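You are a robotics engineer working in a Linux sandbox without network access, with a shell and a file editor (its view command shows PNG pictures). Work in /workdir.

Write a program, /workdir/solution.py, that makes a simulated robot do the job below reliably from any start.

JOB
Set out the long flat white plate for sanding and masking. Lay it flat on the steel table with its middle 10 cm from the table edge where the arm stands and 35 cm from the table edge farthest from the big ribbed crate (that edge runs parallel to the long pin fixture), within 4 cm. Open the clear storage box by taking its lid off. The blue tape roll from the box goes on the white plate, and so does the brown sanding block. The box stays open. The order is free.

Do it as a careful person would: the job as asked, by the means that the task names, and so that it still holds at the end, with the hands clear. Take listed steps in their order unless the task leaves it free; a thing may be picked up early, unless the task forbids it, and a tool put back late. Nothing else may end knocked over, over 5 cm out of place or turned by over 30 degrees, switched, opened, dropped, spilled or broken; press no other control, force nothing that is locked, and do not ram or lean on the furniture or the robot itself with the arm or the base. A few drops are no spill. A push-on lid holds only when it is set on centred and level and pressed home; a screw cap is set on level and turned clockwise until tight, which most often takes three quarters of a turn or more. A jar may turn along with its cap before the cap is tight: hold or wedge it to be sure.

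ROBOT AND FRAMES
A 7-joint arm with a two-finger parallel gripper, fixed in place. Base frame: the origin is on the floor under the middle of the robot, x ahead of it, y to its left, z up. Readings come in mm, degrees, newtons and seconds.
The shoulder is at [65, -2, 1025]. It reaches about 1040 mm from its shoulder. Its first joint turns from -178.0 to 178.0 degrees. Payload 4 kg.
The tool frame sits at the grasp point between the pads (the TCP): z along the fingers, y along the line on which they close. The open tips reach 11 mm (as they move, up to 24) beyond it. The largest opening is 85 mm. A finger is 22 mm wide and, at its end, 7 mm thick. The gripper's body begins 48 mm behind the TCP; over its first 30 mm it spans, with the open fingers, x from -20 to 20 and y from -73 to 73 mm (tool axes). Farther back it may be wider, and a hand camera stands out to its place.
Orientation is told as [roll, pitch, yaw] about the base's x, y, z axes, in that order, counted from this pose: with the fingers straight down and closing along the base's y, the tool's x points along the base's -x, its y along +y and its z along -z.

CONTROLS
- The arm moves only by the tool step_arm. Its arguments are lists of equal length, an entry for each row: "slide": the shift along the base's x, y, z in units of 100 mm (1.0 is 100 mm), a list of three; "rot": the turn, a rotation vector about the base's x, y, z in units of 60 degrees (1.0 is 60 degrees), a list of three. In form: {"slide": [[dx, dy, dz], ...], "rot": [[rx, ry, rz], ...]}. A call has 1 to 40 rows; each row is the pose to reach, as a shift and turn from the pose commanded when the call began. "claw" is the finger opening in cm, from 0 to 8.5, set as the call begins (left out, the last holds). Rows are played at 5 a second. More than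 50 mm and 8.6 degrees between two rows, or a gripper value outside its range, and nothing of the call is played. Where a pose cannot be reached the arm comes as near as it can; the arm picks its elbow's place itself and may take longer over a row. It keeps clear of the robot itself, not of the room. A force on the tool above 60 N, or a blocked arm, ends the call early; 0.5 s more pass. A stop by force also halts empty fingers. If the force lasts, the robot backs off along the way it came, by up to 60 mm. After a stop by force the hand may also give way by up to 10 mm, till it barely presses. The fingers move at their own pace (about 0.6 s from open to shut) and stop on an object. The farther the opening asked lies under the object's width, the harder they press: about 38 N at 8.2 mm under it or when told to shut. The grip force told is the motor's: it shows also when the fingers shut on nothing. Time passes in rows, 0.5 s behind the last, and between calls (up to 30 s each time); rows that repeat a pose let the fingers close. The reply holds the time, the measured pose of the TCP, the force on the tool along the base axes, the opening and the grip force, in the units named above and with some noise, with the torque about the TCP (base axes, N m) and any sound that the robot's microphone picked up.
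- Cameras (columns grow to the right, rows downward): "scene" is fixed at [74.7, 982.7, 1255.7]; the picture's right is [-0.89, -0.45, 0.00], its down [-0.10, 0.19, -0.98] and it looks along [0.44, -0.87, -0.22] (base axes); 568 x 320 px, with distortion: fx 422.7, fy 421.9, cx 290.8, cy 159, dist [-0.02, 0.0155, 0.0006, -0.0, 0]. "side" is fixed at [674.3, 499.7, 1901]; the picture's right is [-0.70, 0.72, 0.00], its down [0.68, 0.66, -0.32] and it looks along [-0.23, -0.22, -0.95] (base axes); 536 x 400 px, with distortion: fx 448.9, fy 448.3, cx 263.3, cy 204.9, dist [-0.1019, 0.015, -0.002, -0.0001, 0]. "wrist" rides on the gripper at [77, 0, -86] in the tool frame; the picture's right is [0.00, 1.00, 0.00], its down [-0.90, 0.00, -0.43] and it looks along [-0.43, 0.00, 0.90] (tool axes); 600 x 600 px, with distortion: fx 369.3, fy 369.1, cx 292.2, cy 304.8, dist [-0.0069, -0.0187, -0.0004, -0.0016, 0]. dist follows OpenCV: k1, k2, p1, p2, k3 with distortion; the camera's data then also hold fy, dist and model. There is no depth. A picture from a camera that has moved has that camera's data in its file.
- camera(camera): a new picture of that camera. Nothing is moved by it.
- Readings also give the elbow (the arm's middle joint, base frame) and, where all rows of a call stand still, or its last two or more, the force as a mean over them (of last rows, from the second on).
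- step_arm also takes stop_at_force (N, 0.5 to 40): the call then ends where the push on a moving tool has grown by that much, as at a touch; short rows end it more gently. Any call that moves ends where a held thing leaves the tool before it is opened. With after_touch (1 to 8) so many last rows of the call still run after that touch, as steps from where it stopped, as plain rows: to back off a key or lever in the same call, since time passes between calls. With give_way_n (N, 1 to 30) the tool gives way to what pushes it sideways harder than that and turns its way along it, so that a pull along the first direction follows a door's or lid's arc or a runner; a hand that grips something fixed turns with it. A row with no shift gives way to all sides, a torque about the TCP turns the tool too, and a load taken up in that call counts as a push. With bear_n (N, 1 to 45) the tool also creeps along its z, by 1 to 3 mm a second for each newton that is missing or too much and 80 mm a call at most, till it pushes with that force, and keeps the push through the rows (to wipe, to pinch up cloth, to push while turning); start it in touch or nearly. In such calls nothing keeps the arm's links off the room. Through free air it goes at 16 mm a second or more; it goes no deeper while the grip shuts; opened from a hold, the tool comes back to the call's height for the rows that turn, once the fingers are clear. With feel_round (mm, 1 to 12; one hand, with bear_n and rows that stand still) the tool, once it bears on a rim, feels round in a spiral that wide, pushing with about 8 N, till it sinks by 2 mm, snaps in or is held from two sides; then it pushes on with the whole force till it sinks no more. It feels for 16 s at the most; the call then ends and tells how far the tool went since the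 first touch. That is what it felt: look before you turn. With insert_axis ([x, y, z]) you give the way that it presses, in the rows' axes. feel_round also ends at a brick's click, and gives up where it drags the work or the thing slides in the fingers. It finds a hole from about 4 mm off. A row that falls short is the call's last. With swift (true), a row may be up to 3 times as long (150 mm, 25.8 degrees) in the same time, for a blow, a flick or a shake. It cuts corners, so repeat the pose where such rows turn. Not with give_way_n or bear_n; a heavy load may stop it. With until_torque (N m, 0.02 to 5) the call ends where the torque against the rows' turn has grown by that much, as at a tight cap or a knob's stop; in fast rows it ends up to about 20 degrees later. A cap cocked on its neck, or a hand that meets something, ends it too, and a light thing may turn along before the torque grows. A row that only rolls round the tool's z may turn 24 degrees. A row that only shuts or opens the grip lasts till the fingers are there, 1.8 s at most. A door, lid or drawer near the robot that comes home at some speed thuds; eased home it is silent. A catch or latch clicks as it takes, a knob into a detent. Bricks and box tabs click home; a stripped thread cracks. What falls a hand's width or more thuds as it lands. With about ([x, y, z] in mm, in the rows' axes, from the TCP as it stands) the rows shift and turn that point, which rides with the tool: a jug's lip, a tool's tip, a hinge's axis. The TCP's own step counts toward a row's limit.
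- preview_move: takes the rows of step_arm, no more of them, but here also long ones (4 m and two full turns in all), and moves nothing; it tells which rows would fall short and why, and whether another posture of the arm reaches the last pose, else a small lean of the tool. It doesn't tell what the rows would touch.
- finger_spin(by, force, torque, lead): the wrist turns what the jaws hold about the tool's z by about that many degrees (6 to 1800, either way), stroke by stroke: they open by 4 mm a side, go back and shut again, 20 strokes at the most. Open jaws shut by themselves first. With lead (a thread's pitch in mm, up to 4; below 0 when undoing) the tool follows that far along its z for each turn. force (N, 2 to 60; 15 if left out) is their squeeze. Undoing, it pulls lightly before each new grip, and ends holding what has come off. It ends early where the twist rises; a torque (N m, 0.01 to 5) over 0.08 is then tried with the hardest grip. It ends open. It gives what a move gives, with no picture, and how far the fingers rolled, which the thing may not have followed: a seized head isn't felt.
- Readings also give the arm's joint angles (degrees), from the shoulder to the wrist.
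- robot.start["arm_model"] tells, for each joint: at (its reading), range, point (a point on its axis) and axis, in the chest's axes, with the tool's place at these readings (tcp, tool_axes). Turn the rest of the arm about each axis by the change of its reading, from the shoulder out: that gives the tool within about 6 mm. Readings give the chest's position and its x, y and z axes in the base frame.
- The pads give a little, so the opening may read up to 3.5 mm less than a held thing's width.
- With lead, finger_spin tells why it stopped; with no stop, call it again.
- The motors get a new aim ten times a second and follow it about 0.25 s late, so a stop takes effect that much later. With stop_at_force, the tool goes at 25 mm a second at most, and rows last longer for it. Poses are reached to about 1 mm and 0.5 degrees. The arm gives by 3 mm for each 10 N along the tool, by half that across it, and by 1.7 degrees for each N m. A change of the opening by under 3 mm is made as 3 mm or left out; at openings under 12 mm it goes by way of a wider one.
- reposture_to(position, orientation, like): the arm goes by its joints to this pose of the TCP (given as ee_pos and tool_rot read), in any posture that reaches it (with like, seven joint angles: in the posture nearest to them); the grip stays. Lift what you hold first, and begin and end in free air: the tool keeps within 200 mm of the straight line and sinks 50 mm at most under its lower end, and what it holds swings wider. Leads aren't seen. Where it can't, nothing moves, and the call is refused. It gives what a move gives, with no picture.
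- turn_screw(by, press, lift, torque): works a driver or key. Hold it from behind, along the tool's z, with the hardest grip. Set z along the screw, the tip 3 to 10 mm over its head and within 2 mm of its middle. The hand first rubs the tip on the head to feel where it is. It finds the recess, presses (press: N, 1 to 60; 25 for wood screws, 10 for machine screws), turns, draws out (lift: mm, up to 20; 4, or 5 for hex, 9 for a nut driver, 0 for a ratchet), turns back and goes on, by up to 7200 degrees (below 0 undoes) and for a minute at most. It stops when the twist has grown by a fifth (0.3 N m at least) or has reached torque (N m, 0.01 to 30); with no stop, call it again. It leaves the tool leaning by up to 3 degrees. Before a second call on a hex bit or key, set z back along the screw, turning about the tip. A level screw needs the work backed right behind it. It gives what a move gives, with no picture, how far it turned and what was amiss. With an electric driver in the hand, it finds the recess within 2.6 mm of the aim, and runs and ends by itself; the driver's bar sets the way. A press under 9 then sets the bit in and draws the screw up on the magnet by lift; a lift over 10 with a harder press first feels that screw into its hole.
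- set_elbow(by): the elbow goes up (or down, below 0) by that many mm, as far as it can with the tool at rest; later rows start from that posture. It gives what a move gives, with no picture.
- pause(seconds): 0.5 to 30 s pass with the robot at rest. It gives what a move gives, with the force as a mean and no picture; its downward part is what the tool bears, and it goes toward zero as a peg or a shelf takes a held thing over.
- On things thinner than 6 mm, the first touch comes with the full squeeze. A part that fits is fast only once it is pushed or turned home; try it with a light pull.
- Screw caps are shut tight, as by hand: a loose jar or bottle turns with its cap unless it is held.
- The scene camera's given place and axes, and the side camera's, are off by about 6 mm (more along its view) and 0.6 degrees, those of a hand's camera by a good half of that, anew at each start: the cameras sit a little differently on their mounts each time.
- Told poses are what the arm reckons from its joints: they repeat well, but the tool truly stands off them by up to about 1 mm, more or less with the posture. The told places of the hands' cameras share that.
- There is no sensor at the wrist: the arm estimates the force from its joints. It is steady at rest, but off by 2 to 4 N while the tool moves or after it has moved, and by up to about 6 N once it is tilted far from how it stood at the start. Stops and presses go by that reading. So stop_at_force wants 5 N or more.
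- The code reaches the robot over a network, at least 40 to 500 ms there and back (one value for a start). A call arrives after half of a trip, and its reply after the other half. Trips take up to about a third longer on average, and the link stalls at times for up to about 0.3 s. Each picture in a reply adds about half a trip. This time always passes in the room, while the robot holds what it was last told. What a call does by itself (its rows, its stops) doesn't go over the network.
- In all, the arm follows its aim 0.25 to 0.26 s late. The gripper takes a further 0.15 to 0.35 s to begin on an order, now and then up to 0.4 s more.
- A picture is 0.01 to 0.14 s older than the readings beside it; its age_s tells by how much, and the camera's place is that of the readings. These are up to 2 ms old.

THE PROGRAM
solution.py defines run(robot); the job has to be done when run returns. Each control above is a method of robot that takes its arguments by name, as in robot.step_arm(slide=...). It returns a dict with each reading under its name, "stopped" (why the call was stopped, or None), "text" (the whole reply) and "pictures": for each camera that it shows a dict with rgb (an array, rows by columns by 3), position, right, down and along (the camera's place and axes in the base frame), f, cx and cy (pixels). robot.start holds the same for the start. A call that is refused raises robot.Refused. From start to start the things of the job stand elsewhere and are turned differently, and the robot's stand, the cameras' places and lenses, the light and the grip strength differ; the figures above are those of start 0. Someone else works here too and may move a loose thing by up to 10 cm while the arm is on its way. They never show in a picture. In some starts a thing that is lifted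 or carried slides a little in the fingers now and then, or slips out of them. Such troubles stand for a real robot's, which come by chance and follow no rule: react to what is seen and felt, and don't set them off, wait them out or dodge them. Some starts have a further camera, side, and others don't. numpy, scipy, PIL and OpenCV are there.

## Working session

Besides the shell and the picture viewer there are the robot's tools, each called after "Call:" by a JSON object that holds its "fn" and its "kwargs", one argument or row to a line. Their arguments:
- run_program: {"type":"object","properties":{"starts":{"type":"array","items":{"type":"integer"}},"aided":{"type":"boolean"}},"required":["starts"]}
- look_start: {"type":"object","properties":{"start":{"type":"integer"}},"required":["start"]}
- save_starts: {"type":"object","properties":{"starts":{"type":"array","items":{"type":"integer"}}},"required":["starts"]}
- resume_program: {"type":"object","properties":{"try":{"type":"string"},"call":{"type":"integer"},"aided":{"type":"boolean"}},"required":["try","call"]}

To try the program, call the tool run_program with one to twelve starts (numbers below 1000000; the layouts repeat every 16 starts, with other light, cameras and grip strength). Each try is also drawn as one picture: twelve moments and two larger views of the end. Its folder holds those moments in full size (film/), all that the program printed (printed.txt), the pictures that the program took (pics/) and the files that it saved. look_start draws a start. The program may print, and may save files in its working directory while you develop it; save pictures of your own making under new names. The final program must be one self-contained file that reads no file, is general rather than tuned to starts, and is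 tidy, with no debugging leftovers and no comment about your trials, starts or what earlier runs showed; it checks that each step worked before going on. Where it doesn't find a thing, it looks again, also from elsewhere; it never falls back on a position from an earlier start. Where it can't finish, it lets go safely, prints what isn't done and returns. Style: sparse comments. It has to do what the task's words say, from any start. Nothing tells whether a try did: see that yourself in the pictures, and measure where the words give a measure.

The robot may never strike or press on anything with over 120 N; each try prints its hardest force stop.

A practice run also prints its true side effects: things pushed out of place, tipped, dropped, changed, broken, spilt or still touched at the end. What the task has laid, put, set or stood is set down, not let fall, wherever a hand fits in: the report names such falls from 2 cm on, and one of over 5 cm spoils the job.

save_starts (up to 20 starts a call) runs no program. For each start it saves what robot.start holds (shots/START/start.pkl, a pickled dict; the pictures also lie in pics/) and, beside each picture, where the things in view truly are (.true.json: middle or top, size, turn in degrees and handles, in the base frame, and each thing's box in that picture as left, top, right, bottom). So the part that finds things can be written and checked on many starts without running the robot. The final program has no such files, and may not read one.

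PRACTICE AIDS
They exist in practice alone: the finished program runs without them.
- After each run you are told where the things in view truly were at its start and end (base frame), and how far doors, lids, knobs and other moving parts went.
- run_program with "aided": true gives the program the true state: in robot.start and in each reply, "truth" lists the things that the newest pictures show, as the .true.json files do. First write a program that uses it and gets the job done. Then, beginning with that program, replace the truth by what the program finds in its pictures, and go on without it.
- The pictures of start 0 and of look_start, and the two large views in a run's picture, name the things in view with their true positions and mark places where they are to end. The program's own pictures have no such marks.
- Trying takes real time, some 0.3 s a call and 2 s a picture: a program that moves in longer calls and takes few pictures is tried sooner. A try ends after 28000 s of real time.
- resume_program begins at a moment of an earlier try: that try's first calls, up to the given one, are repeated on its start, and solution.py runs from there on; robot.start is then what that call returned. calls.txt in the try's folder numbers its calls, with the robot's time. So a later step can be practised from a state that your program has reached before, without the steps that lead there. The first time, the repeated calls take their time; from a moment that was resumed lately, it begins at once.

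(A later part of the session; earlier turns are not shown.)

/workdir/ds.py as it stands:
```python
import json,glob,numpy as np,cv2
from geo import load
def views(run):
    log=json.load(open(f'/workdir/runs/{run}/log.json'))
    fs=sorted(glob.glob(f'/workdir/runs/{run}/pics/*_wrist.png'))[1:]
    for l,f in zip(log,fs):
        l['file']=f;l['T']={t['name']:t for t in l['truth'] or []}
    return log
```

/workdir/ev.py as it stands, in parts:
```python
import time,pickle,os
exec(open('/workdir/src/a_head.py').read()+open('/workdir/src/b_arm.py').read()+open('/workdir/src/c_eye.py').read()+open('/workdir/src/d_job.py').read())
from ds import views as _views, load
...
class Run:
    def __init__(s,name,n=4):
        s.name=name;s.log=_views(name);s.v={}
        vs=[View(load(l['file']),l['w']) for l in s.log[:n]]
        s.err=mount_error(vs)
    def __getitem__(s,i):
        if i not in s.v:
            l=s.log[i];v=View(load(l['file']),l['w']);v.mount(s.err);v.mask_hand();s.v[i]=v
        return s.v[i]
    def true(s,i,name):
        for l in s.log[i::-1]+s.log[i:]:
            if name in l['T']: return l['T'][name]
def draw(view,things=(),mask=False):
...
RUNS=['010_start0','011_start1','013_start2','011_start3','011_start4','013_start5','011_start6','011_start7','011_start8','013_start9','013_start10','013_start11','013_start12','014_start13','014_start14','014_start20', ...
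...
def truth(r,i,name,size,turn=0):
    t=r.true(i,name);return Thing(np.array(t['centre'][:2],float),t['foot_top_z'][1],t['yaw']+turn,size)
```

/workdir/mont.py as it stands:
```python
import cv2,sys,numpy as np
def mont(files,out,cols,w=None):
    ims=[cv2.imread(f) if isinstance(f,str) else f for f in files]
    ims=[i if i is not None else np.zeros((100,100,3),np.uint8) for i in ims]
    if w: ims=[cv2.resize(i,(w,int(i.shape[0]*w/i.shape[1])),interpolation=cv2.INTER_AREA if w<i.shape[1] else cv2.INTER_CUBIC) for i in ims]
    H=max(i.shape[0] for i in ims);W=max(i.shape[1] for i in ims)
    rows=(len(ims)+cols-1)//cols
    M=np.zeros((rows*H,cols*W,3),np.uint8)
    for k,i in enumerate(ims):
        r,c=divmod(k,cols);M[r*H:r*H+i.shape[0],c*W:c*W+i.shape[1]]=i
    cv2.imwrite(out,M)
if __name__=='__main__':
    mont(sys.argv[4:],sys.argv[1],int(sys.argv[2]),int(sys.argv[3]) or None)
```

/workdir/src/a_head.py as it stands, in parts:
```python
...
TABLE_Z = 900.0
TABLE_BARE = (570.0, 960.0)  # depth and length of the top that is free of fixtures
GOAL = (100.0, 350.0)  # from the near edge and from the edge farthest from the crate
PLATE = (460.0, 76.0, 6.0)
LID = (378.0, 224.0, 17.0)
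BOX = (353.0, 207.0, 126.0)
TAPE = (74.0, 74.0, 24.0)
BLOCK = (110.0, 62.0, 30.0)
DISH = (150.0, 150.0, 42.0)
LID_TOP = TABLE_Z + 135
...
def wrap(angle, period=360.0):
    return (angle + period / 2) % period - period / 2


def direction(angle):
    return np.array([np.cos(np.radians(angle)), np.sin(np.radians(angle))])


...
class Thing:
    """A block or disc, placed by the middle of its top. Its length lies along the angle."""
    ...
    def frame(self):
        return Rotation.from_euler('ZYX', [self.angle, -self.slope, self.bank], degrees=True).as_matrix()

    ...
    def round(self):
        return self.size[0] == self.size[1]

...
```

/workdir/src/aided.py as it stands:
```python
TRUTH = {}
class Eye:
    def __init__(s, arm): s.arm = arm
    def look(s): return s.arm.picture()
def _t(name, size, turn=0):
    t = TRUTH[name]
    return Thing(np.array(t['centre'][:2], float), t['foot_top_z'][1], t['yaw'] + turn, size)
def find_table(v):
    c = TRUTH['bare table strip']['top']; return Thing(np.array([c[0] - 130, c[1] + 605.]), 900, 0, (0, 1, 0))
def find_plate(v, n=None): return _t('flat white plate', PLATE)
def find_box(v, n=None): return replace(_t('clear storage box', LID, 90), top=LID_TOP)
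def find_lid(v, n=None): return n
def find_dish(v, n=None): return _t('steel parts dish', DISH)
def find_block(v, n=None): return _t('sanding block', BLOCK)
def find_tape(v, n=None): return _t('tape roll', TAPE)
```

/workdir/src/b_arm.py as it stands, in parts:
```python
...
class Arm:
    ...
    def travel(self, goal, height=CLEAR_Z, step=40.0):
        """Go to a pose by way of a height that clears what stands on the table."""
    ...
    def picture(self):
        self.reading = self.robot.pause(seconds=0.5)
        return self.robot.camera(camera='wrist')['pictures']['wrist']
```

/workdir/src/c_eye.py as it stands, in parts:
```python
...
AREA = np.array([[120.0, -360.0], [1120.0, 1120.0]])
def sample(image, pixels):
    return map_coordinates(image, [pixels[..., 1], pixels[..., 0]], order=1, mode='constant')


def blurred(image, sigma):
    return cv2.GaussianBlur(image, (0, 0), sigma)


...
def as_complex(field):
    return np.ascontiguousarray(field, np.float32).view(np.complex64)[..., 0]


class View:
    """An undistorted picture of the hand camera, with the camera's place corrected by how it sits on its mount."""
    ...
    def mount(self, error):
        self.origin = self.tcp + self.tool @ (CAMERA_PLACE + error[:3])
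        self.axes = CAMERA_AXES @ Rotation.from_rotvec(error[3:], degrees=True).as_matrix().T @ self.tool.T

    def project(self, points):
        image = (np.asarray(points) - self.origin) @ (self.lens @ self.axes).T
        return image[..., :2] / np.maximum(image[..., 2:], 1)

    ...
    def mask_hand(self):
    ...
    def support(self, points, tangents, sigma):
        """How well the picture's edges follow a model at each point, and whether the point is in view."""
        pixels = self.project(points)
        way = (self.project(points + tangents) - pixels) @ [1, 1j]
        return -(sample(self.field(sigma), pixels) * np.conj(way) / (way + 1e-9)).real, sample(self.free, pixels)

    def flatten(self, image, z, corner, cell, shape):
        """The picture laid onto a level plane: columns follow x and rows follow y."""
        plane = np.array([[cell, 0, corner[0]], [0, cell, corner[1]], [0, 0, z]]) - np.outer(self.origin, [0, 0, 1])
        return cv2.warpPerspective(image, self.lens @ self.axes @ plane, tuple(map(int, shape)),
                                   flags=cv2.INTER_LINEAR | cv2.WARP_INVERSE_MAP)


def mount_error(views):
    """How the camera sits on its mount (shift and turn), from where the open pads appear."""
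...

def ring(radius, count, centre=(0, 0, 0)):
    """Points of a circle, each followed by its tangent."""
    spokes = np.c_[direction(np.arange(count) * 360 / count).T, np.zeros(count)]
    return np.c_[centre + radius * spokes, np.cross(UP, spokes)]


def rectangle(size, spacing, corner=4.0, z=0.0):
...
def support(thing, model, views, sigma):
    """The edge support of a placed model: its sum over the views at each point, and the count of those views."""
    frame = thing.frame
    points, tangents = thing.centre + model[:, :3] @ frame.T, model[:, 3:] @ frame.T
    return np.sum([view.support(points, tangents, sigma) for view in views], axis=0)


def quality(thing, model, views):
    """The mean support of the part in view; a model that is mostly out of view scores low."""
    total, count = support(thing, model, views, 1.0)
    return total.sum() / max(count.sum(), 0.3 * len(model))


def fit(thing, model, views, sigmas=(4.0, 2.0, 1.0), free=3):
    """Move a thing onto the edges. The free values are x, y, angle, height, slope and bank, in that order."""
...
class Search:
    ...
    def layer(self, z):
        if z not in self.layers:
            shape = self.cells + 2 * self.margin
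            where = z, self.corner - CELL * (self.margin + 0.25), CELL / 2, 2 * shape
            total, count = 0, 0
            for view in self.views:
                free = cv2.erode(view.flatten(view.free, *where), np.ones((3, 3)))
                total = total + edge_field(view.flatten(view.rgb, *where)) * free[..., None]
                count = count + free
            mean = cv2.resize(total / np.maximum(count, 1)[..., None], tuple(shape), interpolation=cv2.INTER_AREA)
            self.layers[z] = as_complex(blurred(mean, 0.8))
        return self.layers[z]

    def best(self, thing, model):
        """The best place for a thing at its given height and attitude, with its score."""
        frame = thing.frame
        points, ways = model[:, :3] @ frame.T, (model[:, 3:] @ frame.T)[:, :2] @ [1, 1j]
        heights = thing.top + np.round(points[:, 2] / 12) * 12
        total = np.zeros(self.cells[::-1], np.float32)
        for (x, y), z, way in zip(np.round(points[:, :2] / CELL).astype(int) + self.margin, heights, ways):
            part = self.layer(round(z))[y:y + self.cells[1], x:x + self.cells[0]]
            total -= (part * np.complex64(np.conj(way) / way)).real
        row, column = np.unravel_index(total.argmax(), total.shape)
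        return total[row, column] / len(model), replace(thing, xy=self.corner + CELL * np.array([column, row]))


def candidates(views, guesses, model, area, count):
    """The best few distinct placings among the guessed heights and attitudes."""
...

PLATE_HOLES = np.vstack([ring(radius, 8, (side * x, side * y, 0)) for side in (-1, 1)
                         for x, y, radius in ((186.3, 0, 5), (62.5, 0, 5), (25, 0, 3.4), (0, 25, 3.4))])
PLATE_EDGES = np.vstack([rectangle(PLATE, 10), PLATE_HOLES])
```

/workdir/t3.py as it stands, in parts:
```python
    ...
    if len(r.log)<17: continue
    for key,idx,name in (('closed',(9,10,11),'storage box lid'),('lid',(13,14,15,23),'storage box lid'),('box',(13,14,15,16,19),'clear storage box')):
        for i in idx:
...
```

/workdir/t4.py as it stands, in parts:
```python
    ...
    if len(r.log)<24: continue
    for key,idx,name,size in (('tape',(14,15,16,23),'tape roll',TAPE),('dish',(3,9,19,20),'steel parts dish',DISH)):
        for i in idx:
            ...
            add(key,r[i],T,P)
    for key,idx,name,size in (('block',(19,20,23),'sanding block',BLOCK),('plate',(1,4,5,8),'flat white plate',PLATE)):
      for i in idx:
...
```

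View /workdir/v/a.png

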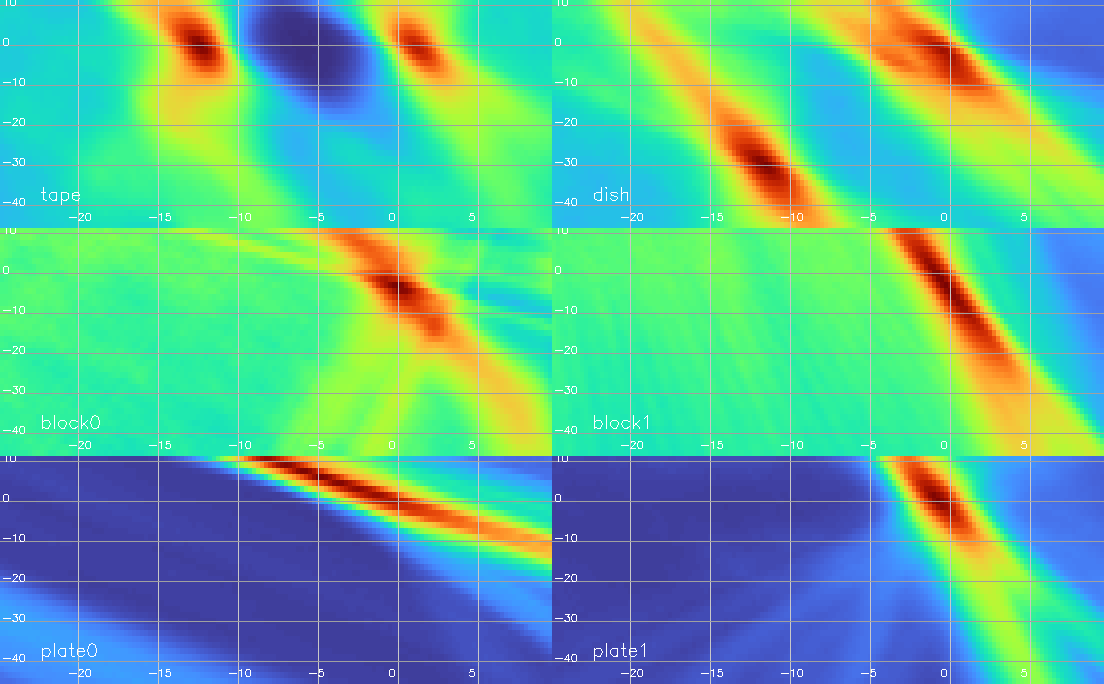

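```bash
cd /workdir && python3 - <<'E'
s=open('src/c_eye.py').read()
s=s[:s.index('PLATE_HOLES =')]
s=s.replace('''    def flatten(self, image''','''    def tinted(self, tint):
        """Where the picture has a tint, given as log(red / green) and log(green / blue) against its median."""
        if tint not in self.fields:
            logs = np.log(blurred(self.rgb, 1.5) + 12)
            logs -= np.median(logs[self.free > 0], axis=0)
            match = np.linalg.norm(-np.diff(logs) - tint, axis=2) < 0.17
            self.fields[tint] = (match & (logs.mean(axis=2) > -0.6)) * self.free
        return self.fields[tint]

    def ground(self, pixel, z):
        ray = np.linalg.solve(self.lens @ self.axes, np.r_[pixel, 1])
        return (self.origin + ray * (z - self.origin[2]) / ray[2])[:2]

    def flatten(self, image''')
s+='''PLATE_HOLES = np.vstack([ring(radius, 8, (side * x, side * y, 0)) for side in (-1, 1)
                         for x, y, radius in ((185, 0, 5), (62, 0, 5), (25, 0, 3.4), (0, 25, 3.4))])
PLATE_EDGES = np.vstack([rectangle((459, 74.6), 10), PLATE_HOLES])
LID_EDGES = np.vstack([rectangle((368, 219), 14, 25), rectangle((351, 202), 14, 20)])
BOX_EDGES = np.vstack([rectangle((356, 210), 14, 22), rectangle((347, 201), 14, 20, -19)])
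DISH_EDGES = np.vstack([ring(74.5, 48, (0, 0, -3)), ring(63.5, 24, (0, 0, -30))])
TAPE_EDGES = np.vstack([ring(38.5, 40), ring(24.7, 28)])
BLOCK_EDGES = rectangle((110, 61.5), 4, 3, -2.5)
TABLE_EDGES = np.array([(0, -y, 0, 0, 1, 0) for y in range(8, 800, 12)] +
                       [(x, 0, 0, 1, 0, 0) for x in range(8, 450, 8)], float)
BLUE, CORK = (-0.38, -0.41), (0.25, 0.36)


def level(size, tops, angles):
    return [Thing(np.zeros(2), top, angle, size) for top in tops for angle in angles]


def best_fit(starts, model, views, free, least):
    fits = [fit(start, model, views, free=free) for start in starts]
    best = max(fits, key=lambda thing: quality(thing, model, views), default=None)
    return best if best and quality(best, model, views) > least else None


def find_table(views):
    """The corner between the near edge and the edge farthest from the crate."""
    guesses = level((1200, 1000, 0), [TABLE_Z], np.arange(-12, 12.1, 1.5))
    starts = candidates(views, guesses, TABLE_EDGES, np.array([[120.0, 450.0], [480.0, 1200.0]]), 3)
    return best_fit(starts, TABLE_EDGES, views, 3, 0.0)


def find_dish(views):
    starts = candidates(views, level(DISH, [TABLE_Z + DISH[2]], [0]), DISH_EDGES, AREA, 1)
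    return best_fit(starts, DISH_EDGES, views, 2, 0.0)


def find_plate(views):
    guesses = level(PLATE, [LID_TOP + PLATE[2], TABLE_Z + PLATE[2]], range(0, 180, 3))
    return best_fit(candidates(views, guesses, PLATE_EDGES, AREA, 3), PLATE_EDGES, views, 4, 0.0)


def find_lid(views, top):
    guesses = level(LID, [top], range(0, 180, 3))
    return best_fit(candidates(views, guesses, LID_EDGES, AREA, 3), LID_EDGES, views, 3, 0.0)


def find_box(views):
    guesses = level(BOX, [TABLE_Z + BOX[2]], range(0, 180, 3))
    return best_fit(candidates(views, guesses, BOX_EDGES, AREA, 3), BOX_EDGES, views, 3, 0.0)
'''
open('src/c_eye.py','w').write(s)
E
cat > t5.py <<'E'
exec(open('ev.py').read())
import sys
def rep(f,T,model,vs):
    if f is None: return 'None'
    return '%5.1f %5.1f %5.1f a%4.1f q%.2f'%(*(f.centre-T.centre),wrap(f.angle-T.angle,180) if not f.round else 0,quality(f,model,vs))
for n in RUNS:
    r=Run(n);vs=[r[i] for i in range(4)];o=[];ts=[time.time()]
    c=r.true(0,'bare table strip')['top'];T=Thing(np.array([c[0]-130,c[1]+605.]),900,0,(0,1,0))
    o.append(rep(find_table(vs),T,TABLE_EDGES,vs));ts.append(time.time())
    o.append(rep(find_dish(vs),truth(r,0,'steel parts dish',DISH),DISH_EDGES,vs));ts.append(time.time())
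    o.append(rep(find_plate(vs),truth(r,0,'flat white plate',PLATE),PLATE_EDGES,vs));ts.append(time.time())
    o.append(rep(find_lid(vs,LID_TOP),replace(truth(r,0,'clear storage box',LID,90),top=LID_TOP),LID_EDGES,vs));ts.append(time.time())
    print(n,' | '.join(o),np.diff(ts).round(1))
E
python3 t5.py
```

```text
010_start0   4.2   1.6   0.0 a 0.1 q0.97 |   3.2   0.2   0.0 a 0.0 q0.70 |   3.1  -0.2  -0.8 a-0.1 q0.82 |   3.3  -0.2   0.0 a 0.2 q0.66 [3.4 0.9 8.  4.5]
011_start1   2.2  -1.8   0.0 a-0.0 q0.96 |   0.9  -2.1   0.0 a 0.0 q0.74 |   0.4  -1.3  -1.7 a 0.0 q0.78 |   0.2  -1.3   0.0 a 0.4 q0.68 [2.3 1.  7.8 3.5]
013_start2   3.4   3.6   0.0 a 0.1 q0.98 |   2.2   2.0   0.0 a 0.0 q0.74 |   2.6   1.4  -0.6 a 0.1 q0.82 |   3.0   1.5   0.0 a 0.1 q0.70 [3.1 1.1 7.1 3.6]
011_start3   3.3  -2.0   0.0 a-0.1 q1.01 |   1.6  -1.3   0.0 a 0.0 q0.73 |   1.0  -1.6  -1.7 a-0.2 q0.90 |   0.3  -2.2   0.0 a-0.1 q0.67 [ 2.1  1.  10.1  4.2]
011_start4   2.8   5.8   0.0 a 0.1 q1.01 |   2.7   0.5   0.0 a 0.0 q0.75 |   2.9   0.2  -0.9 a-0.1 q0.87 |   3.0   0.3   0.0 a 0.2 q0.75 [1.9 0.8 6.4 3.9]
013_start5   3.4   1.9   0.0 a 0.0 q0.98 |   2.9   0.1   0.0 a 0.0 q0.69 |   1.8   0.3   0.2 a-0.1 q0.88 |   1.8  -0.4   0.0 a 0.1 q0.69 [1.9 0.7 8.5 4.7]
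011_start6  -0.5   0.6   0.0 a 0.1 q0.99 |  -0.9   0.8   0.0 a 0.0 q0.72 |  -0.7   1.0   0.2 a 0.0 q0.92 |  -0.5   0.8   0.0 a 0.2 q0.66 [2.2 0.9 5.  2.3]
011_start7   2.4  -2.4   0.0 a 0.0 q0.92 |   0.5  -1.5   0.0 a 0.0 q0.67 |   0.4  -0.8  -0.3 a-0.1 q0.82 |   0.6  -1.8   0.0 a 0.2 q0.68 [1.8 0.7 6.  2.8]
011_start8  -0.6   0.1   0.0 a 0.1 q1.01 |  -0.6  -0.5   0.0 a 0.0 q0.74 |  -0.7   0.3   0.5 a 0.1 q0.88 |  -0.8   0.3   0.0 a 0.1 q0.76 [2.6 0.8 7.  2.7]
013_start9   1.4   0.7   0.0 a 0.1 q0.94 |   1.4   0.1   0.0 a 0.0 q0.71 |   0.7   0.0  -2.0 a-0.0 q0.77 |   0.6   0.2   0.0 a 0.3 q0.70 [1.8 0.7 6.2 2.6]
013_start10   1.4  -2.2   0.0 a-0.1 q0.98 |  -0.1   0.4   0.0 a 0.0 q0.68 |   0.1  -1.0  -0.2 a-0.1 q0.86 |   0.0  -1.6   0.0 a-0.2 q0.66 [1.9 0.6 5.5 3.2]
013_start11   0.4   0.1   0.0 a 0.1 q1.00 |   1.0   0.2   0.0 a 0.0 q0.75 |   1.6   0.5  -1.5 a 0.1 q0.87 |   1.0   0.6   0.0 a-0.1 q0.73 [2.  0.7 4.9 3. ]
013_start12   2.6   1.5   0.0 a 0.1 q0.99 |   3.3  -1.0   0.0 a 0.0 q0.75 |   2.1  -0.4  -0.3 a-0.1 q0.84 |   1.8  -0.5   0.0 a 0.2 q0.67 [1.8 0.7 5.  2.3]
014_start13   1.6   1.9   0.0 a 0.1 q1.02 |   0.9   1.1   0.0 a 0.0 q0.70 |   1.8   1.3  -1.1 a 0.0 q0.84 |   1.1   1.9   0.0 a 0.1 q0.69 [2.4 0.8 4.7 2.1]
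014_start14   3.5  -4.8   0.0 a-0.2 q0.96 |  -1.1  -4.6   0.0 a 0.0 q0.77 |  -0.8  -2.0   1.2 a 0.1 q0.81 |  -0.7  -2.6   0.0 a-0.1 q0.75 [1.6 0.8 6.  2.6]
014_start20   4.2   5.0   0.0 a 0.2 q1.01 |   3.8  -0.9   0.0 a 0.0 q0.75 |   4.3  -0.3  -0.7 a-0.0 q0.86 |   4.3  -0.3   0.0 a 0.0 q0.76 [2.  0.7 5.  2.3]
014_start23  -0.5   0.9   0.0 a-0.1 q0.81 |  -2.6   0.4   0.0 a 0.0 q0.62 |  -1.3   0.5   0.1 a-0.0 q0.83 |  -1.3   0.6   0.0 a-0.1 q0.70 [1.8 0.6 5.3 3.5]
014_start28   3.3   1.8   0.0 a 0.0 q0.99 |   1.9  -1.0   0.0 a 0.0 q0.72 |   1.4  -0.5   0.5 a-0.0 q0.80 |   1.1  -0.1   0.0 a 0.1 q0.69 [2.  0.8 9.4 4.1]
```

```bash
cd /workdir && python3 - <<'E'
s=open('src/c_eye.py').read()
s=s.replace('''            self.layers[z] = as_complex(blurred(mean, 0.8))''','''            self.layers[z] = cv2.split(blurred(mean, 0.8).astype(np.float32))''')
s=s.replace('''            part = self.layer(round(z))[y:y + self.cells[1], x:x + self.cells[0]]
            total -= (part * np.complex64(np.conj(way) / way)).real
''','''            for plane, weight in zip(self.layer(round(z)), direction(2 * np.angle(way, deg=True))):
                cv2.scaleAdd(plane[y:y + self.cells[1], x:x + self.cells[0]], -weight, total, total)
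''')
s+='''

def tint_share(thing, face, tint, views):
    points = thing.centre + face @ thing.frame.T
    total, count = np.sum([[sample(image, view.project(points)).sum() for image in (view.tinted(tint), view.free)]
                           for view in views], axis=0)
    return total / max(count, 0.4 * len(face))


def patches(view, tint):
    """The middles of the largest patches of a tint."""
    mask = cv2.morphologyEx(view.tinted(tint).astype(np.uint8), cv2.MORPH_CLOSE, np.ones((5, 5)))
    _, _, stats, middles = cv2.connectedComponentsWithStats(cv2.morphologyEx(mask, cv2.MORPH_OPEN, np.ones((3, 3))))
    areas = stats[1:, cv2.CC_STAT_AREA]
    return [middles[index + 1] for index in np.argsort(-areas)[:4] if areas[index] > 250]


def find_tinted(views, size, model, face, tint, near=None, free=4):
    def merit(thing):
        return quality(thing, model, views) * tint_share(thing, face, tint, views)

    starts = [near] if near else []
    for view in views:
        for pixel in patches(view, tint):
            guesses = [Thing(view.ground(pixel, top), top, angle, size) for top in TABLE_Z + np.arange(24, 160, 12)
                       for angle in range(0, 180, 180 if size[0] == size[1] else 8)]
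            starts.append(max(guesses, key=lambda guess: support(guess, model, views, 4.0)[0].sum()))
    fits = [fit(start, model, views, (6.0, 3.0, 1.0), free) for start in starts]
    best = max(fits, key=merit, default=None)
    return best


TAPE_FACE = ring(31.5, 24)[:, :3]
BLOCK_FACE = np.array(list(product(np.linspace(-48, 48, 7), np.linspace(-24, 24, 4), [0])))


def find_tape(views, near=None, free=4):
    return find_tinted(views, TAPE, TAPE_EDGES, TAPE_FACE, BLUE, near, free)


def find_block(views, near=None, free=4):
    return find_tinted(views, BLOCK, BLOCK_EDGES, BLOCK_FACE, CORK, near, free)
'''
open('src/c_eye.py','w').write(s)
E
cat > t6.py <<'E'
exec(open('ev.py').read())
np.set_printoptions(suppress=True,precision=2,linewidth=200)
D={}
for n in RUNS:
    r=Run(n)
    if len(r.log)<24: continue
    for name,size,find,model,face,tint,idx in (('tape roll',TAPE,find_tape,TAPE_EDGES,TAPE_FACE,BLUE,(14,15,16,17,18,23)),('sanding block',BLOCK,find_block,BLOCK_EDGES,BLOCK_FACE,CORK,(19,20,21,22,23))):
        for i in idx:
            T=truth(r,i,name,size);t0=time.time();f=find([r[i]])
            if f is None: print(n,name,i,'None');continue
            e=np.r_[f.centre-T.centre,0 if f.round else wrap(f.angle-T.angle,180),quality(f,model,[r[i]]),tint_share(f,face,tint,[r[i]]),time.time()-t0]
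            if np.abs(e[:2]).max()>3 or abs(e[2])>6 or abs(e[3])>2: print(n,name,i,e)
            else: D.setdefault((name,i),[]).append(e)
for k,d in D.items(): print(k,len(d),np.mean(d,0),np.std(d,0)[:4],np.min(d,0)[4:6])
E
python3 t6.py
```

```text
010_start0 tape roll 17 [ -3.65  10.38 -29.7    0.     0.27   0.37   0.43]
010_start0 tape roll 18 [  1.25  -7.43 -49.82   0.     0.34   0.54   0.47]
010_start0 sanding block 21 [ 20.1   -0.77 -21.03  89.97   0.41   0.08   0.73]
010_start0 sanding block 22 [ -5.16  21.65 -31.72 -86.66   0.36   0.63   0.68]
011_start1 tape roll 18 [  5.84  13.05 -13.73   0.     0.31   0.29   0.36]
011_start1 sanding block 21 None
011_start1 sanding block 22 [ -8.05  20.12 -14.29 -89.47   0.25   0.67   0.44]
013_start2 sanding block 21 [ 21.67 -18.99 -12.42 -89.93   0.42   0.11   0.66]
013_start2 sanding block 22 [-11.04  21.44  -4.15 -85.37   0.2    0.48   0.48]
011_start3 tape roll 14 [ 1.16  0.69 -6.35  0.    1.08  1.    0.34]
011_start3 tape roll 18 [  6.16  11.53 -40.35   0.     0.23   0.29   0.41]
011_start3 sanding block 21 [ 15.6   -9.79 -39.15  89.5    0.53   0.2    0.79]
011_start3 sanding block 22 [-1.63 29.16 -0.48 89.45  0.38  0.44  0.48]
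013_start5 tape roll 17 [  7.77  13.62 -24.87   0.     0.34   0.28   0.44]
013_start5 tape roll 18 [ -0.46   0.56 -23.86   0.     0.5    0.58   0.43]
013_start5 sanding block 21 [ 36.73 -16.28   1.19  71.03   0.31   0.09   0.76]
013_start5 sanding block 22 [-18.8  -16.37  12.78 -87.46   0.43   0.54   0.58]
011_start6 tape roll 16 [  0.12  -0.21 -25.15   0.     0.53   0.59   0.55]
011_start6 tape roll 17 [ 5.03 15.63  1.96  0.    0.31  0.24  0.37]
011_start6 sanding block 21 [11.68  3.28  7.61  0.14  0.58  0.67  0.36]
011_start6 sanding block 22 [-2.03 25.   -8.07  2.65  0.21  0.74  0.4 ]
011_start8 tape roll 17 [ -1.07   0.34 -23.35   0.     0.46   0.5    0.53]
011_start8 tape roll 18 [ 1.57  4.79 50.51  0.    0.4   0.23  0.41]
011_start8 sanding block 21 [37.75  9.27 23.77  0.23  0.54  0.12  0.95]
011_start8 sanding block 22 [-2.95 25.66  4.07 89.32  0.33  0.39  0.55]
013_start10 tape roll 17 [14.88  6.37 -7.39  0.    0.28  0.29  0.45]
013_start10 tape roll 18 [ -1.11  14.71 -28.94   0.     0.23   0.29   0.39]
013_start10 sanding block 22 [-4.41 24.25 -2.59 89.72  0.42  0.52  0.46]
014_start13 tape roll 17 [  6.05  15.88 -21.85   0.     0.32   0.47   0.67]
014_start13 sanding block 21 [10.67  0.2  -0.98 -0.08  0.61  0.83  0.78]
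014_start13 sanding block 22 [ 18.55  20.88 -16.    89.97   0.43   0.61   0.63]
014_start14 tape roll 16 [ -0.35  -0.25 -23.74   0.     0.55   0.56   0.57]
014_start14 tape roll 18 [ -9.93 -23.92 -19.47   0.     0.32   0.5    0.75]
014_start14 sanding block 21 [ 9.78  0.2  -0.72  0.21  0.59  0.61  0.66]
014_start14 sanding block 22 [ -3.73  30.57   5.48 -89.68   0.37   0.45   0.69]
014_start20 tape roll 14 [ 3.38  0.31 -3.02  0.    1.04  1.    0.32]
014_start20 tape roll 17 [  0.72  -1.27 -48.71   0.     0.42   0.53   0.35]
014_start20 tape roll 18 [10.24 15.45 -8.91  0.    0.28  0.21  0.38]
014_start20 sanding block 21 [13.73 -0.33 -0.53 -0.01  0.62  0.64  0.56]
014_start20 sanding block 22 [  0.66  30.79   4.28 -89.43   0.37   0.52   0.61]
014_start20 sanding block 23 [ 2.13  8.18 16.85  1.09  0.78  0.94  0.26]
014_start23 tape roll 17 [ -0.54  -0.89 -49.26   0.     0.42   0.62   0.59]
014_start23 tape roll 18 [  4.97  13.46 -10.17   0.     0.28   0.27   0.6 ]
014_start23 sanding block 21 None
014_start23 sanding block 22 [-19.33 -16.23  14.53 -84.89   0.53   0.34   0.47]
014_start28 tape roll 17 [  9.13  11.5  -21.99   0.     0.29   0.25   0.42]
014_start28 tape roll 18 [  6.33  10.55 -40.85   0.     0.26   0.29   0.4 ]
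014_start28 sanding block 21 [12.5   0.41  0.23  0.15  0.6   0.83  0.4 ]
014_start28 sanding block 22 [-0.84 31.4   7.52 89.73  0.35  0.45  0.51]
('tape roll', 14) 11 [ 0.39  1.46 -4.14  0.    1.08  1.    0.38] [1.41 0.89 0.82 0.  ] [1.04 1.  ]
('tape roll', 15) 13 [ 0.41  0.26 -4.75  0.    1.09  1.    0.37] [1.22 0.74 0.51 0.  ] [1.08 1.  ]
('tape roll', 16) 11 [ 0.08 -0.06 -1.89  0.    1.06  0.98  0.4 ] [0.8  0.73 0.41 0.  ] [1.03 0.87]
('tape roll', 23) 13 [ 0.52  1.18 -3.3   0.    1.11  1.    0.39] [1.14 0.9  0.8  0.  ] [1.09 1.  ]
('sanding block', 19) 13 [0.48 0.15 0.19 0.02 1.02 0.99 0.45] [1.03 0.69 0.46 0.16] [1.   0.86]
('sanding block', 20) 13 [ 0.68 -0.07 -0.02  0.04  1.01  0.94  0.53] [0.67 0.49 0.36 0.21] [0.98 0.53]
('sanding block', 23) 12 [0.37 0.46 0.37 0.03 0.91 1.   0.17] [1.1  0.96 0.61 0.26] [0.88 1.  ]
('tape roll', 17) 4 [-0.13 -0.14 -0.87  0.    0.94  0.64  0.57] [0.54 0.74 0.49 0.  ] [0.92 0.26]
('tape roll', 18) 3 [ 0.16  0.48 -1.38  0.    0.91  0.83  0.54] [0.42 0.27 0.49 0.  ] [0.86 0.82]
('sanding block', 21) 1 [ 0.73 -1.01  0.24 -0.31  0.85  0.46  0.65] [0. 0. 0. 0.] [0.85 0.46]
```

```bash
cd /workdir && python3 - <<'E'
exec(open('ev.py').read())
ims=[]
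for n,i,tint in (('011_start6',16,BLUE),('011_start6',17,BLUE),('011_start1',21,CORK),('011_start1',22,CORK),('014_start20',23,CORK),('014_start20',18,BLUE)):
    r=Run(n);v=r[i];f=(find_tape if tint==BLUE else find_block)([v])
    ims.append(draw(v,[(f,(0,0,255))]));ims.append(cv2.cvtColor((v.tinted(tint)*200+50*v.free).astype(np.uint8),cv2.COLOR_GRAY2BGR))
mont(ims,'v/a.png',4,380)
E
```

```text
(no output)
```

View /workdir/v/a.png

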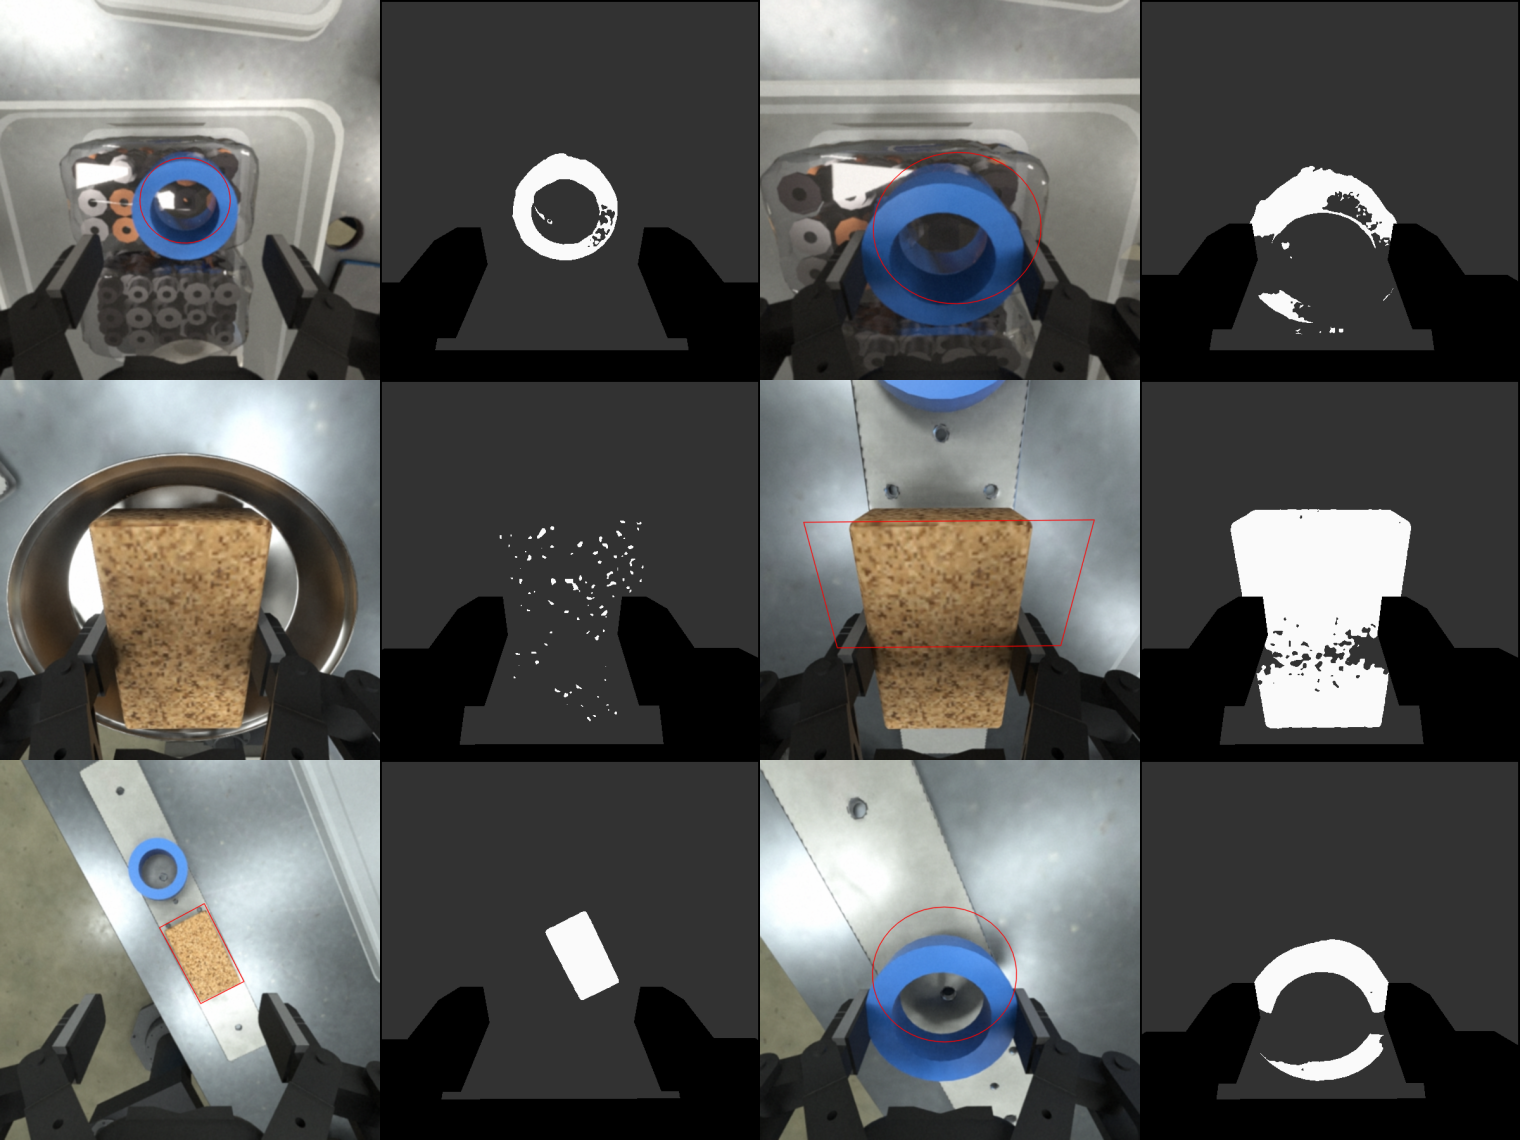

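```bash
cd /workdir && python3 - <<'E'
s=open('src/c_eye.py').read()
a=s.index('    def tinted(self');b=s.index('    def ground(')
s=s[:a]+'''    def colours(self):
        """The logarithms of red over green, of green over blue, and of the brightness."""
        logs = np.log(blurred(self.rgb, 1.5) + 12)
        return np.dstack([-np.diff(logs), logs.mean(axis=2)])

    def tinted(self, tint):
        if tint not in self.fields:
            colours = self.colours()
            ratio = (colours[..., :2] - self.neutral) @ [1, 1j] / complex(*tint)
            bright = colours[..., 2] > np.median(colours[..., 2][self.free > 0]) - 0.7
            self.fields[tint] = ((ratio.real > 0.7) & (np.abs(np.angle(ratio)) < 0.3) & bright) * self.free
        return self.fields[tint]

'''+s[b:]
a=s.index('def ring(')
s=s[:a]+'''class Eye:
    def __init__(self, arm):
        self.arm = arm
        self.error = self.neutral = None

    def look(self, *poses):
        """A view from each pose, or from where the hand is. The first views serve to calibrate the camera."""
        views = []
        for pose in poses or [None]:
            if pose is not None:
                self.arm.travel(pose)
            views.append(View(self.arm.picture(), self.arm.opening))
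        if self.error is None:
            self.error = mount_error(views)
            self.neutral = np.median([view.colours()[:300, :, :2] for view in views], axis=(0, 1, 2))
        for view in views:
            view.mount(self.error)
            view.mask_hand()
            view.neutral = self.neutral
        return views


'''+s[a:]
s=s[:s.index('PLATE_HOLES =')]
s+='''PLATE_HOLES = np.vstack([ring(radius, 8, (side * x, side * y, 0)) for side in (-1, 1)
                         for x, y, radius in ((185, 0, 5), (62, 0, 5), (25, 0, 3.4), (0, 25, 3.4))])
EDGES = {
    PLATE: np.vstack([rectangle((459, 74.6), 10), PLATE_HOLES]),
    LID: np.vstack([rectangle((368, 219), 14, 25), rectangle((351, 202), 14, 20)]),
    BOX: np.vstack([rectangle((356, 210), 14, 22), rectangle((347, 201), 14, 20, -19)]),
    DISH: np.vstack([ring(74.5, 48, (0, 0, -3)), ring(63.5, 24, (0, 0, -30))]),
    TAPE: np.vstack([ring(38, 40), ring(24.3, 28)]),
    BLOCK: rectangle((110, 61.5), 4, 3, -2.5),
    TABLE: np.array([(0, -y, 0, 0, 1, 0) for y in range(8, 800, 12)] +
                    [(x, 0, 0, 1, 0, 0) for x in range(8, 450, 8)], float),
}
TINTS = {TAPE: (-0.38, -0.41), BLOCK: (0.25, 0.36)}
FACES = {TAPE: ring(31.5, 24)[:, :3],
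         BLOCK: np.array(list(product(np.linspace(-48, 48, 7), np.linspace(-24, 24, 4), [0])))}
'''
open('src/c_eye.py','w').write(s)
h=open('src/a_head.py').read()
h=h.replace("TABLE_BARE = (570.0, 960.0)  # depth and length of the top that is free of fixtures","TABLE = (570.0, 960.0, 0.0)  # the part of the top that is free of fixtures")
open('src/a_head.py','w').write(h)
e=open('ev.py').read()
e=e.replace("        s.err=mount_error(vs)\n","        s.err=mount_error(vs);s.neutral=np.median([view.colours()[:300, :, :2] for view in vs], axis=(0, 1, 2))\n").replace("v.mask_hand();","v.mask_hand();v.neutral=s.neutral;")
open('ev.py','w').write(e)
E
cat > t7.py <<'E'
exec(open('ev.py').read())
np.set_printoptions(suppress=True,precision=2,linewidth=200)
D={}
rng=np.random.default_rng(0)
def share(thing,views):
    points = thing.centre + FACES[thing.size] @ thing.frame.T
    total, count = np.sum([[sample(image, view.project(points)).sum() for image in (view.tinted(TINTS[thing.size]), view.free)] for view in views], axis=0)
    return total / max(count, 0.4 * len(points))
for n in RUNS:
    r=Run(n)
    if len(r.log)<24: continue
    for name,size,idx in (('flat white plate',PLATE,(4,5,6,8,23)),('storage box lid',LID,(9,10,11,13)),('clear storage box',BOX,(14,)),('tape roll',TAPE,(14,15,16,17,23)),('sanding block',BLOCK,(19,20,21,23))):
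        for i in idx:
            T=truth(r,i,name,size,90 if size in (LID,BOX) else 0);v=[r[i]];M=EDGES[size]
            S=replace(T,xy=T.xy+rng.normal(0,1.5,2))
            f=fit(S,M,v,free=4);g=fit(f,M,v,(2.,1.),free=6)
            e=np.r_[f.centre-T.centre,0 if f.round else wrap(f.angle-T.angle,180),quality(f,M,v),share(f,v) if size in TINTS else 0,g.top-T.top,g.slope,g.bank,quality(g,M,v)-quality(f,M,v)]
            D.setdefault((name,i),[]).append(e)
for k,d in D.items(): print(k,len(d),'\n  mean',np.mean(d,0),'\n  maxdev',np.abs(d-np.mean(d,0)).max(0))
E
python3 t7.py
```

```text
('flat white plate', 4) 13 
  mean [ 0.25  0.03 -1.46  0.07  0.83  0.   -2.27  0.32  0.5   0.  ] 
  maxdev [2.43 1.12 0.96 0.25 0.03 0.   1.64 0.65 5.85 0.01]
('flat white plate', 5) 13 
  mean [ 1.26  0.17  0.49  0.14  0.8   0.    0.64 -0.56  0.45  0.01] 
  maxdev [1.2  1.   0.76 0.36 0.04 0.   1.24 0.75 1.81 0.02]
('flat white plate', 6) 13 
  mean [ 1.55  0.05  1.14  0.29  0.7   0.    0.86 -0.08  0.23  0.01] 
  maxdev [8.59 1.27 1.22 0.64 0.35 0.   1.3  1.26 1.56 0.02]
('flat white plate', 8) 13 
  mean [ 0.58  0.58 -0.74  0.07  0.9   0.   -0.51  0.03  0.24  0.  ] 
  maxdev [2.16 2.64 0.94 0.48 0.03 0.   1.16 0.55 3.91 0.01]
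('flat white plate', 23) 13 
  mean [ 0.67  0.48 -0.31  0.09  0.71  0.   -0.12  0.09  0.72  0.  ] 
  maxdev [2.14 2.36 0.88 0.53 0.04 0.   0.82 0.63 3.03 0.02]
('storage box lid', 9) 13 
  mean [ 1.07 -0.04 -0.64  0.08  0.97  0.   -0.8   0.48  0.69  0.  ] 
  maxdev [2.94 2.8  2.53 0.41 0.04 0.   1.88 0.71 0.77 0.01]
('storage box lid', 10) 13 
  mean [-5.71  1.71  2.68 -0.36  0.85  0.    1.46  0.1   0.62  0.03] 
  maxdev [10.17  4.34 12.58  1.08  0.05  0.   12.17  0.4   0.59  0.05]
('storage box lid', 11) 13 
  mean [ 2.19  1.4  -4.5   0.16  0.9   0.   -4.91  0.01  0.2   0.01] 
  maxdev [10.45  8.93  7.14  0.74  0.08  0.    7.42  0.61  0.37  0.06]
('storage box lid', 13) 13 
  mean [1.01 0.32 0.96 0.04 0.88 0.   0.93 0.29 0.34 0.  ] 
  maxdev [3.53 3.66 1.47 0.49 0.05 0.   1.37 0.61 0.53 0.01]
('clear storage box', 14) 13 
  mean [ 2.55 -1.59  2.19  0.19  0.89  0.    1.89  0.2  -0.04  0.  ] 
  maxdev [2.49 3.04 1.59 0.38 0.03 0.   1.34 0.45 0.88 0.01]
('tape roll', 14) 13 
  mean [ 0.39 -0.28  0.85  0.    1.07  1.    0.36 -1.47 -0.41  0.  ] 
  maxdev [2.74 1.59 2.26 0.   0.03 0.   3.36 1.9  1.41 0.01]
('tape roll', 15) 13 
  mean [ 0.31  0.24 -1.18  0.    1.09  1.   -0.81 -1.51 -0.17  0.  ] 
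  maxdev [2.48 1.19 1.15 0.   0.01 0.   1.46 4.42 6.14 0.  ]
('tape roll', 16) 13 
  mean [ 0.24  0.58  0.39  0.    1.06  1.    0.15 -0.31  0.95  0.  ] 
  maxdev [1.56 1.2  0.8  0.   0.04 0.   1.06 1.08 1.63 0.01]
('tape roll', 17) 13 
  mean [ 0.11  0.62  0.64  0.    0.9   0.86  0.92 -0.39 -0.33  0.01] 
  maxdev [1.25 1.5  0.62 0.   0.05 0.14 0.75 1.42 0.75 0.03]
('tape roll', 23) 13 
  mean [ 0.52  0.13  0.97  0.    1.11  1.    0.42  0.04 -0.94  0.  ] 
  maxdev [2.15 1.6  1.4  0.   0.02 0.   1.13 0.89 1.51 0.  ]
('sanding block', 19) 13 
  mean [0.48 0.15 0.22 0.01 1.02 1.   0.29 0.52 1.41 0.  ] 
  maxdev [2.3  1.4  1.14 0.34 0.03 0.   1.31 0.76 0.89 0.  ]
('sanding block', 20) 13 
  mean [ 0.68 -0.06 -0.    0.05  1.01  1.   -0.27  0.4   0.3   0.  ] 
  maxdev [1.32 0.77 0.56 0.38 0.03 0.   0.47 0.41 0.51 0.01]
('sanding block', 21) 13 
  mean [ 0.53 -0.   -0.26  0.03  0.88  0.97 -0.48  0.29  0.02  0.03] 
  maxdev [1.05 1.03 1.06 0.32 0.07 0.03 1.13 1.19 1.11 0.19]
('sanding block', 23) 13 
  mean [ 0.5   0.58  0.47  0.01  0.91  1.    7.6  -6.76 -0.17  0.01] 
  maxdev [1.74 1.81 1.16 0.47 0.02 0.   7.17 4.84 4.69 0.03]
```

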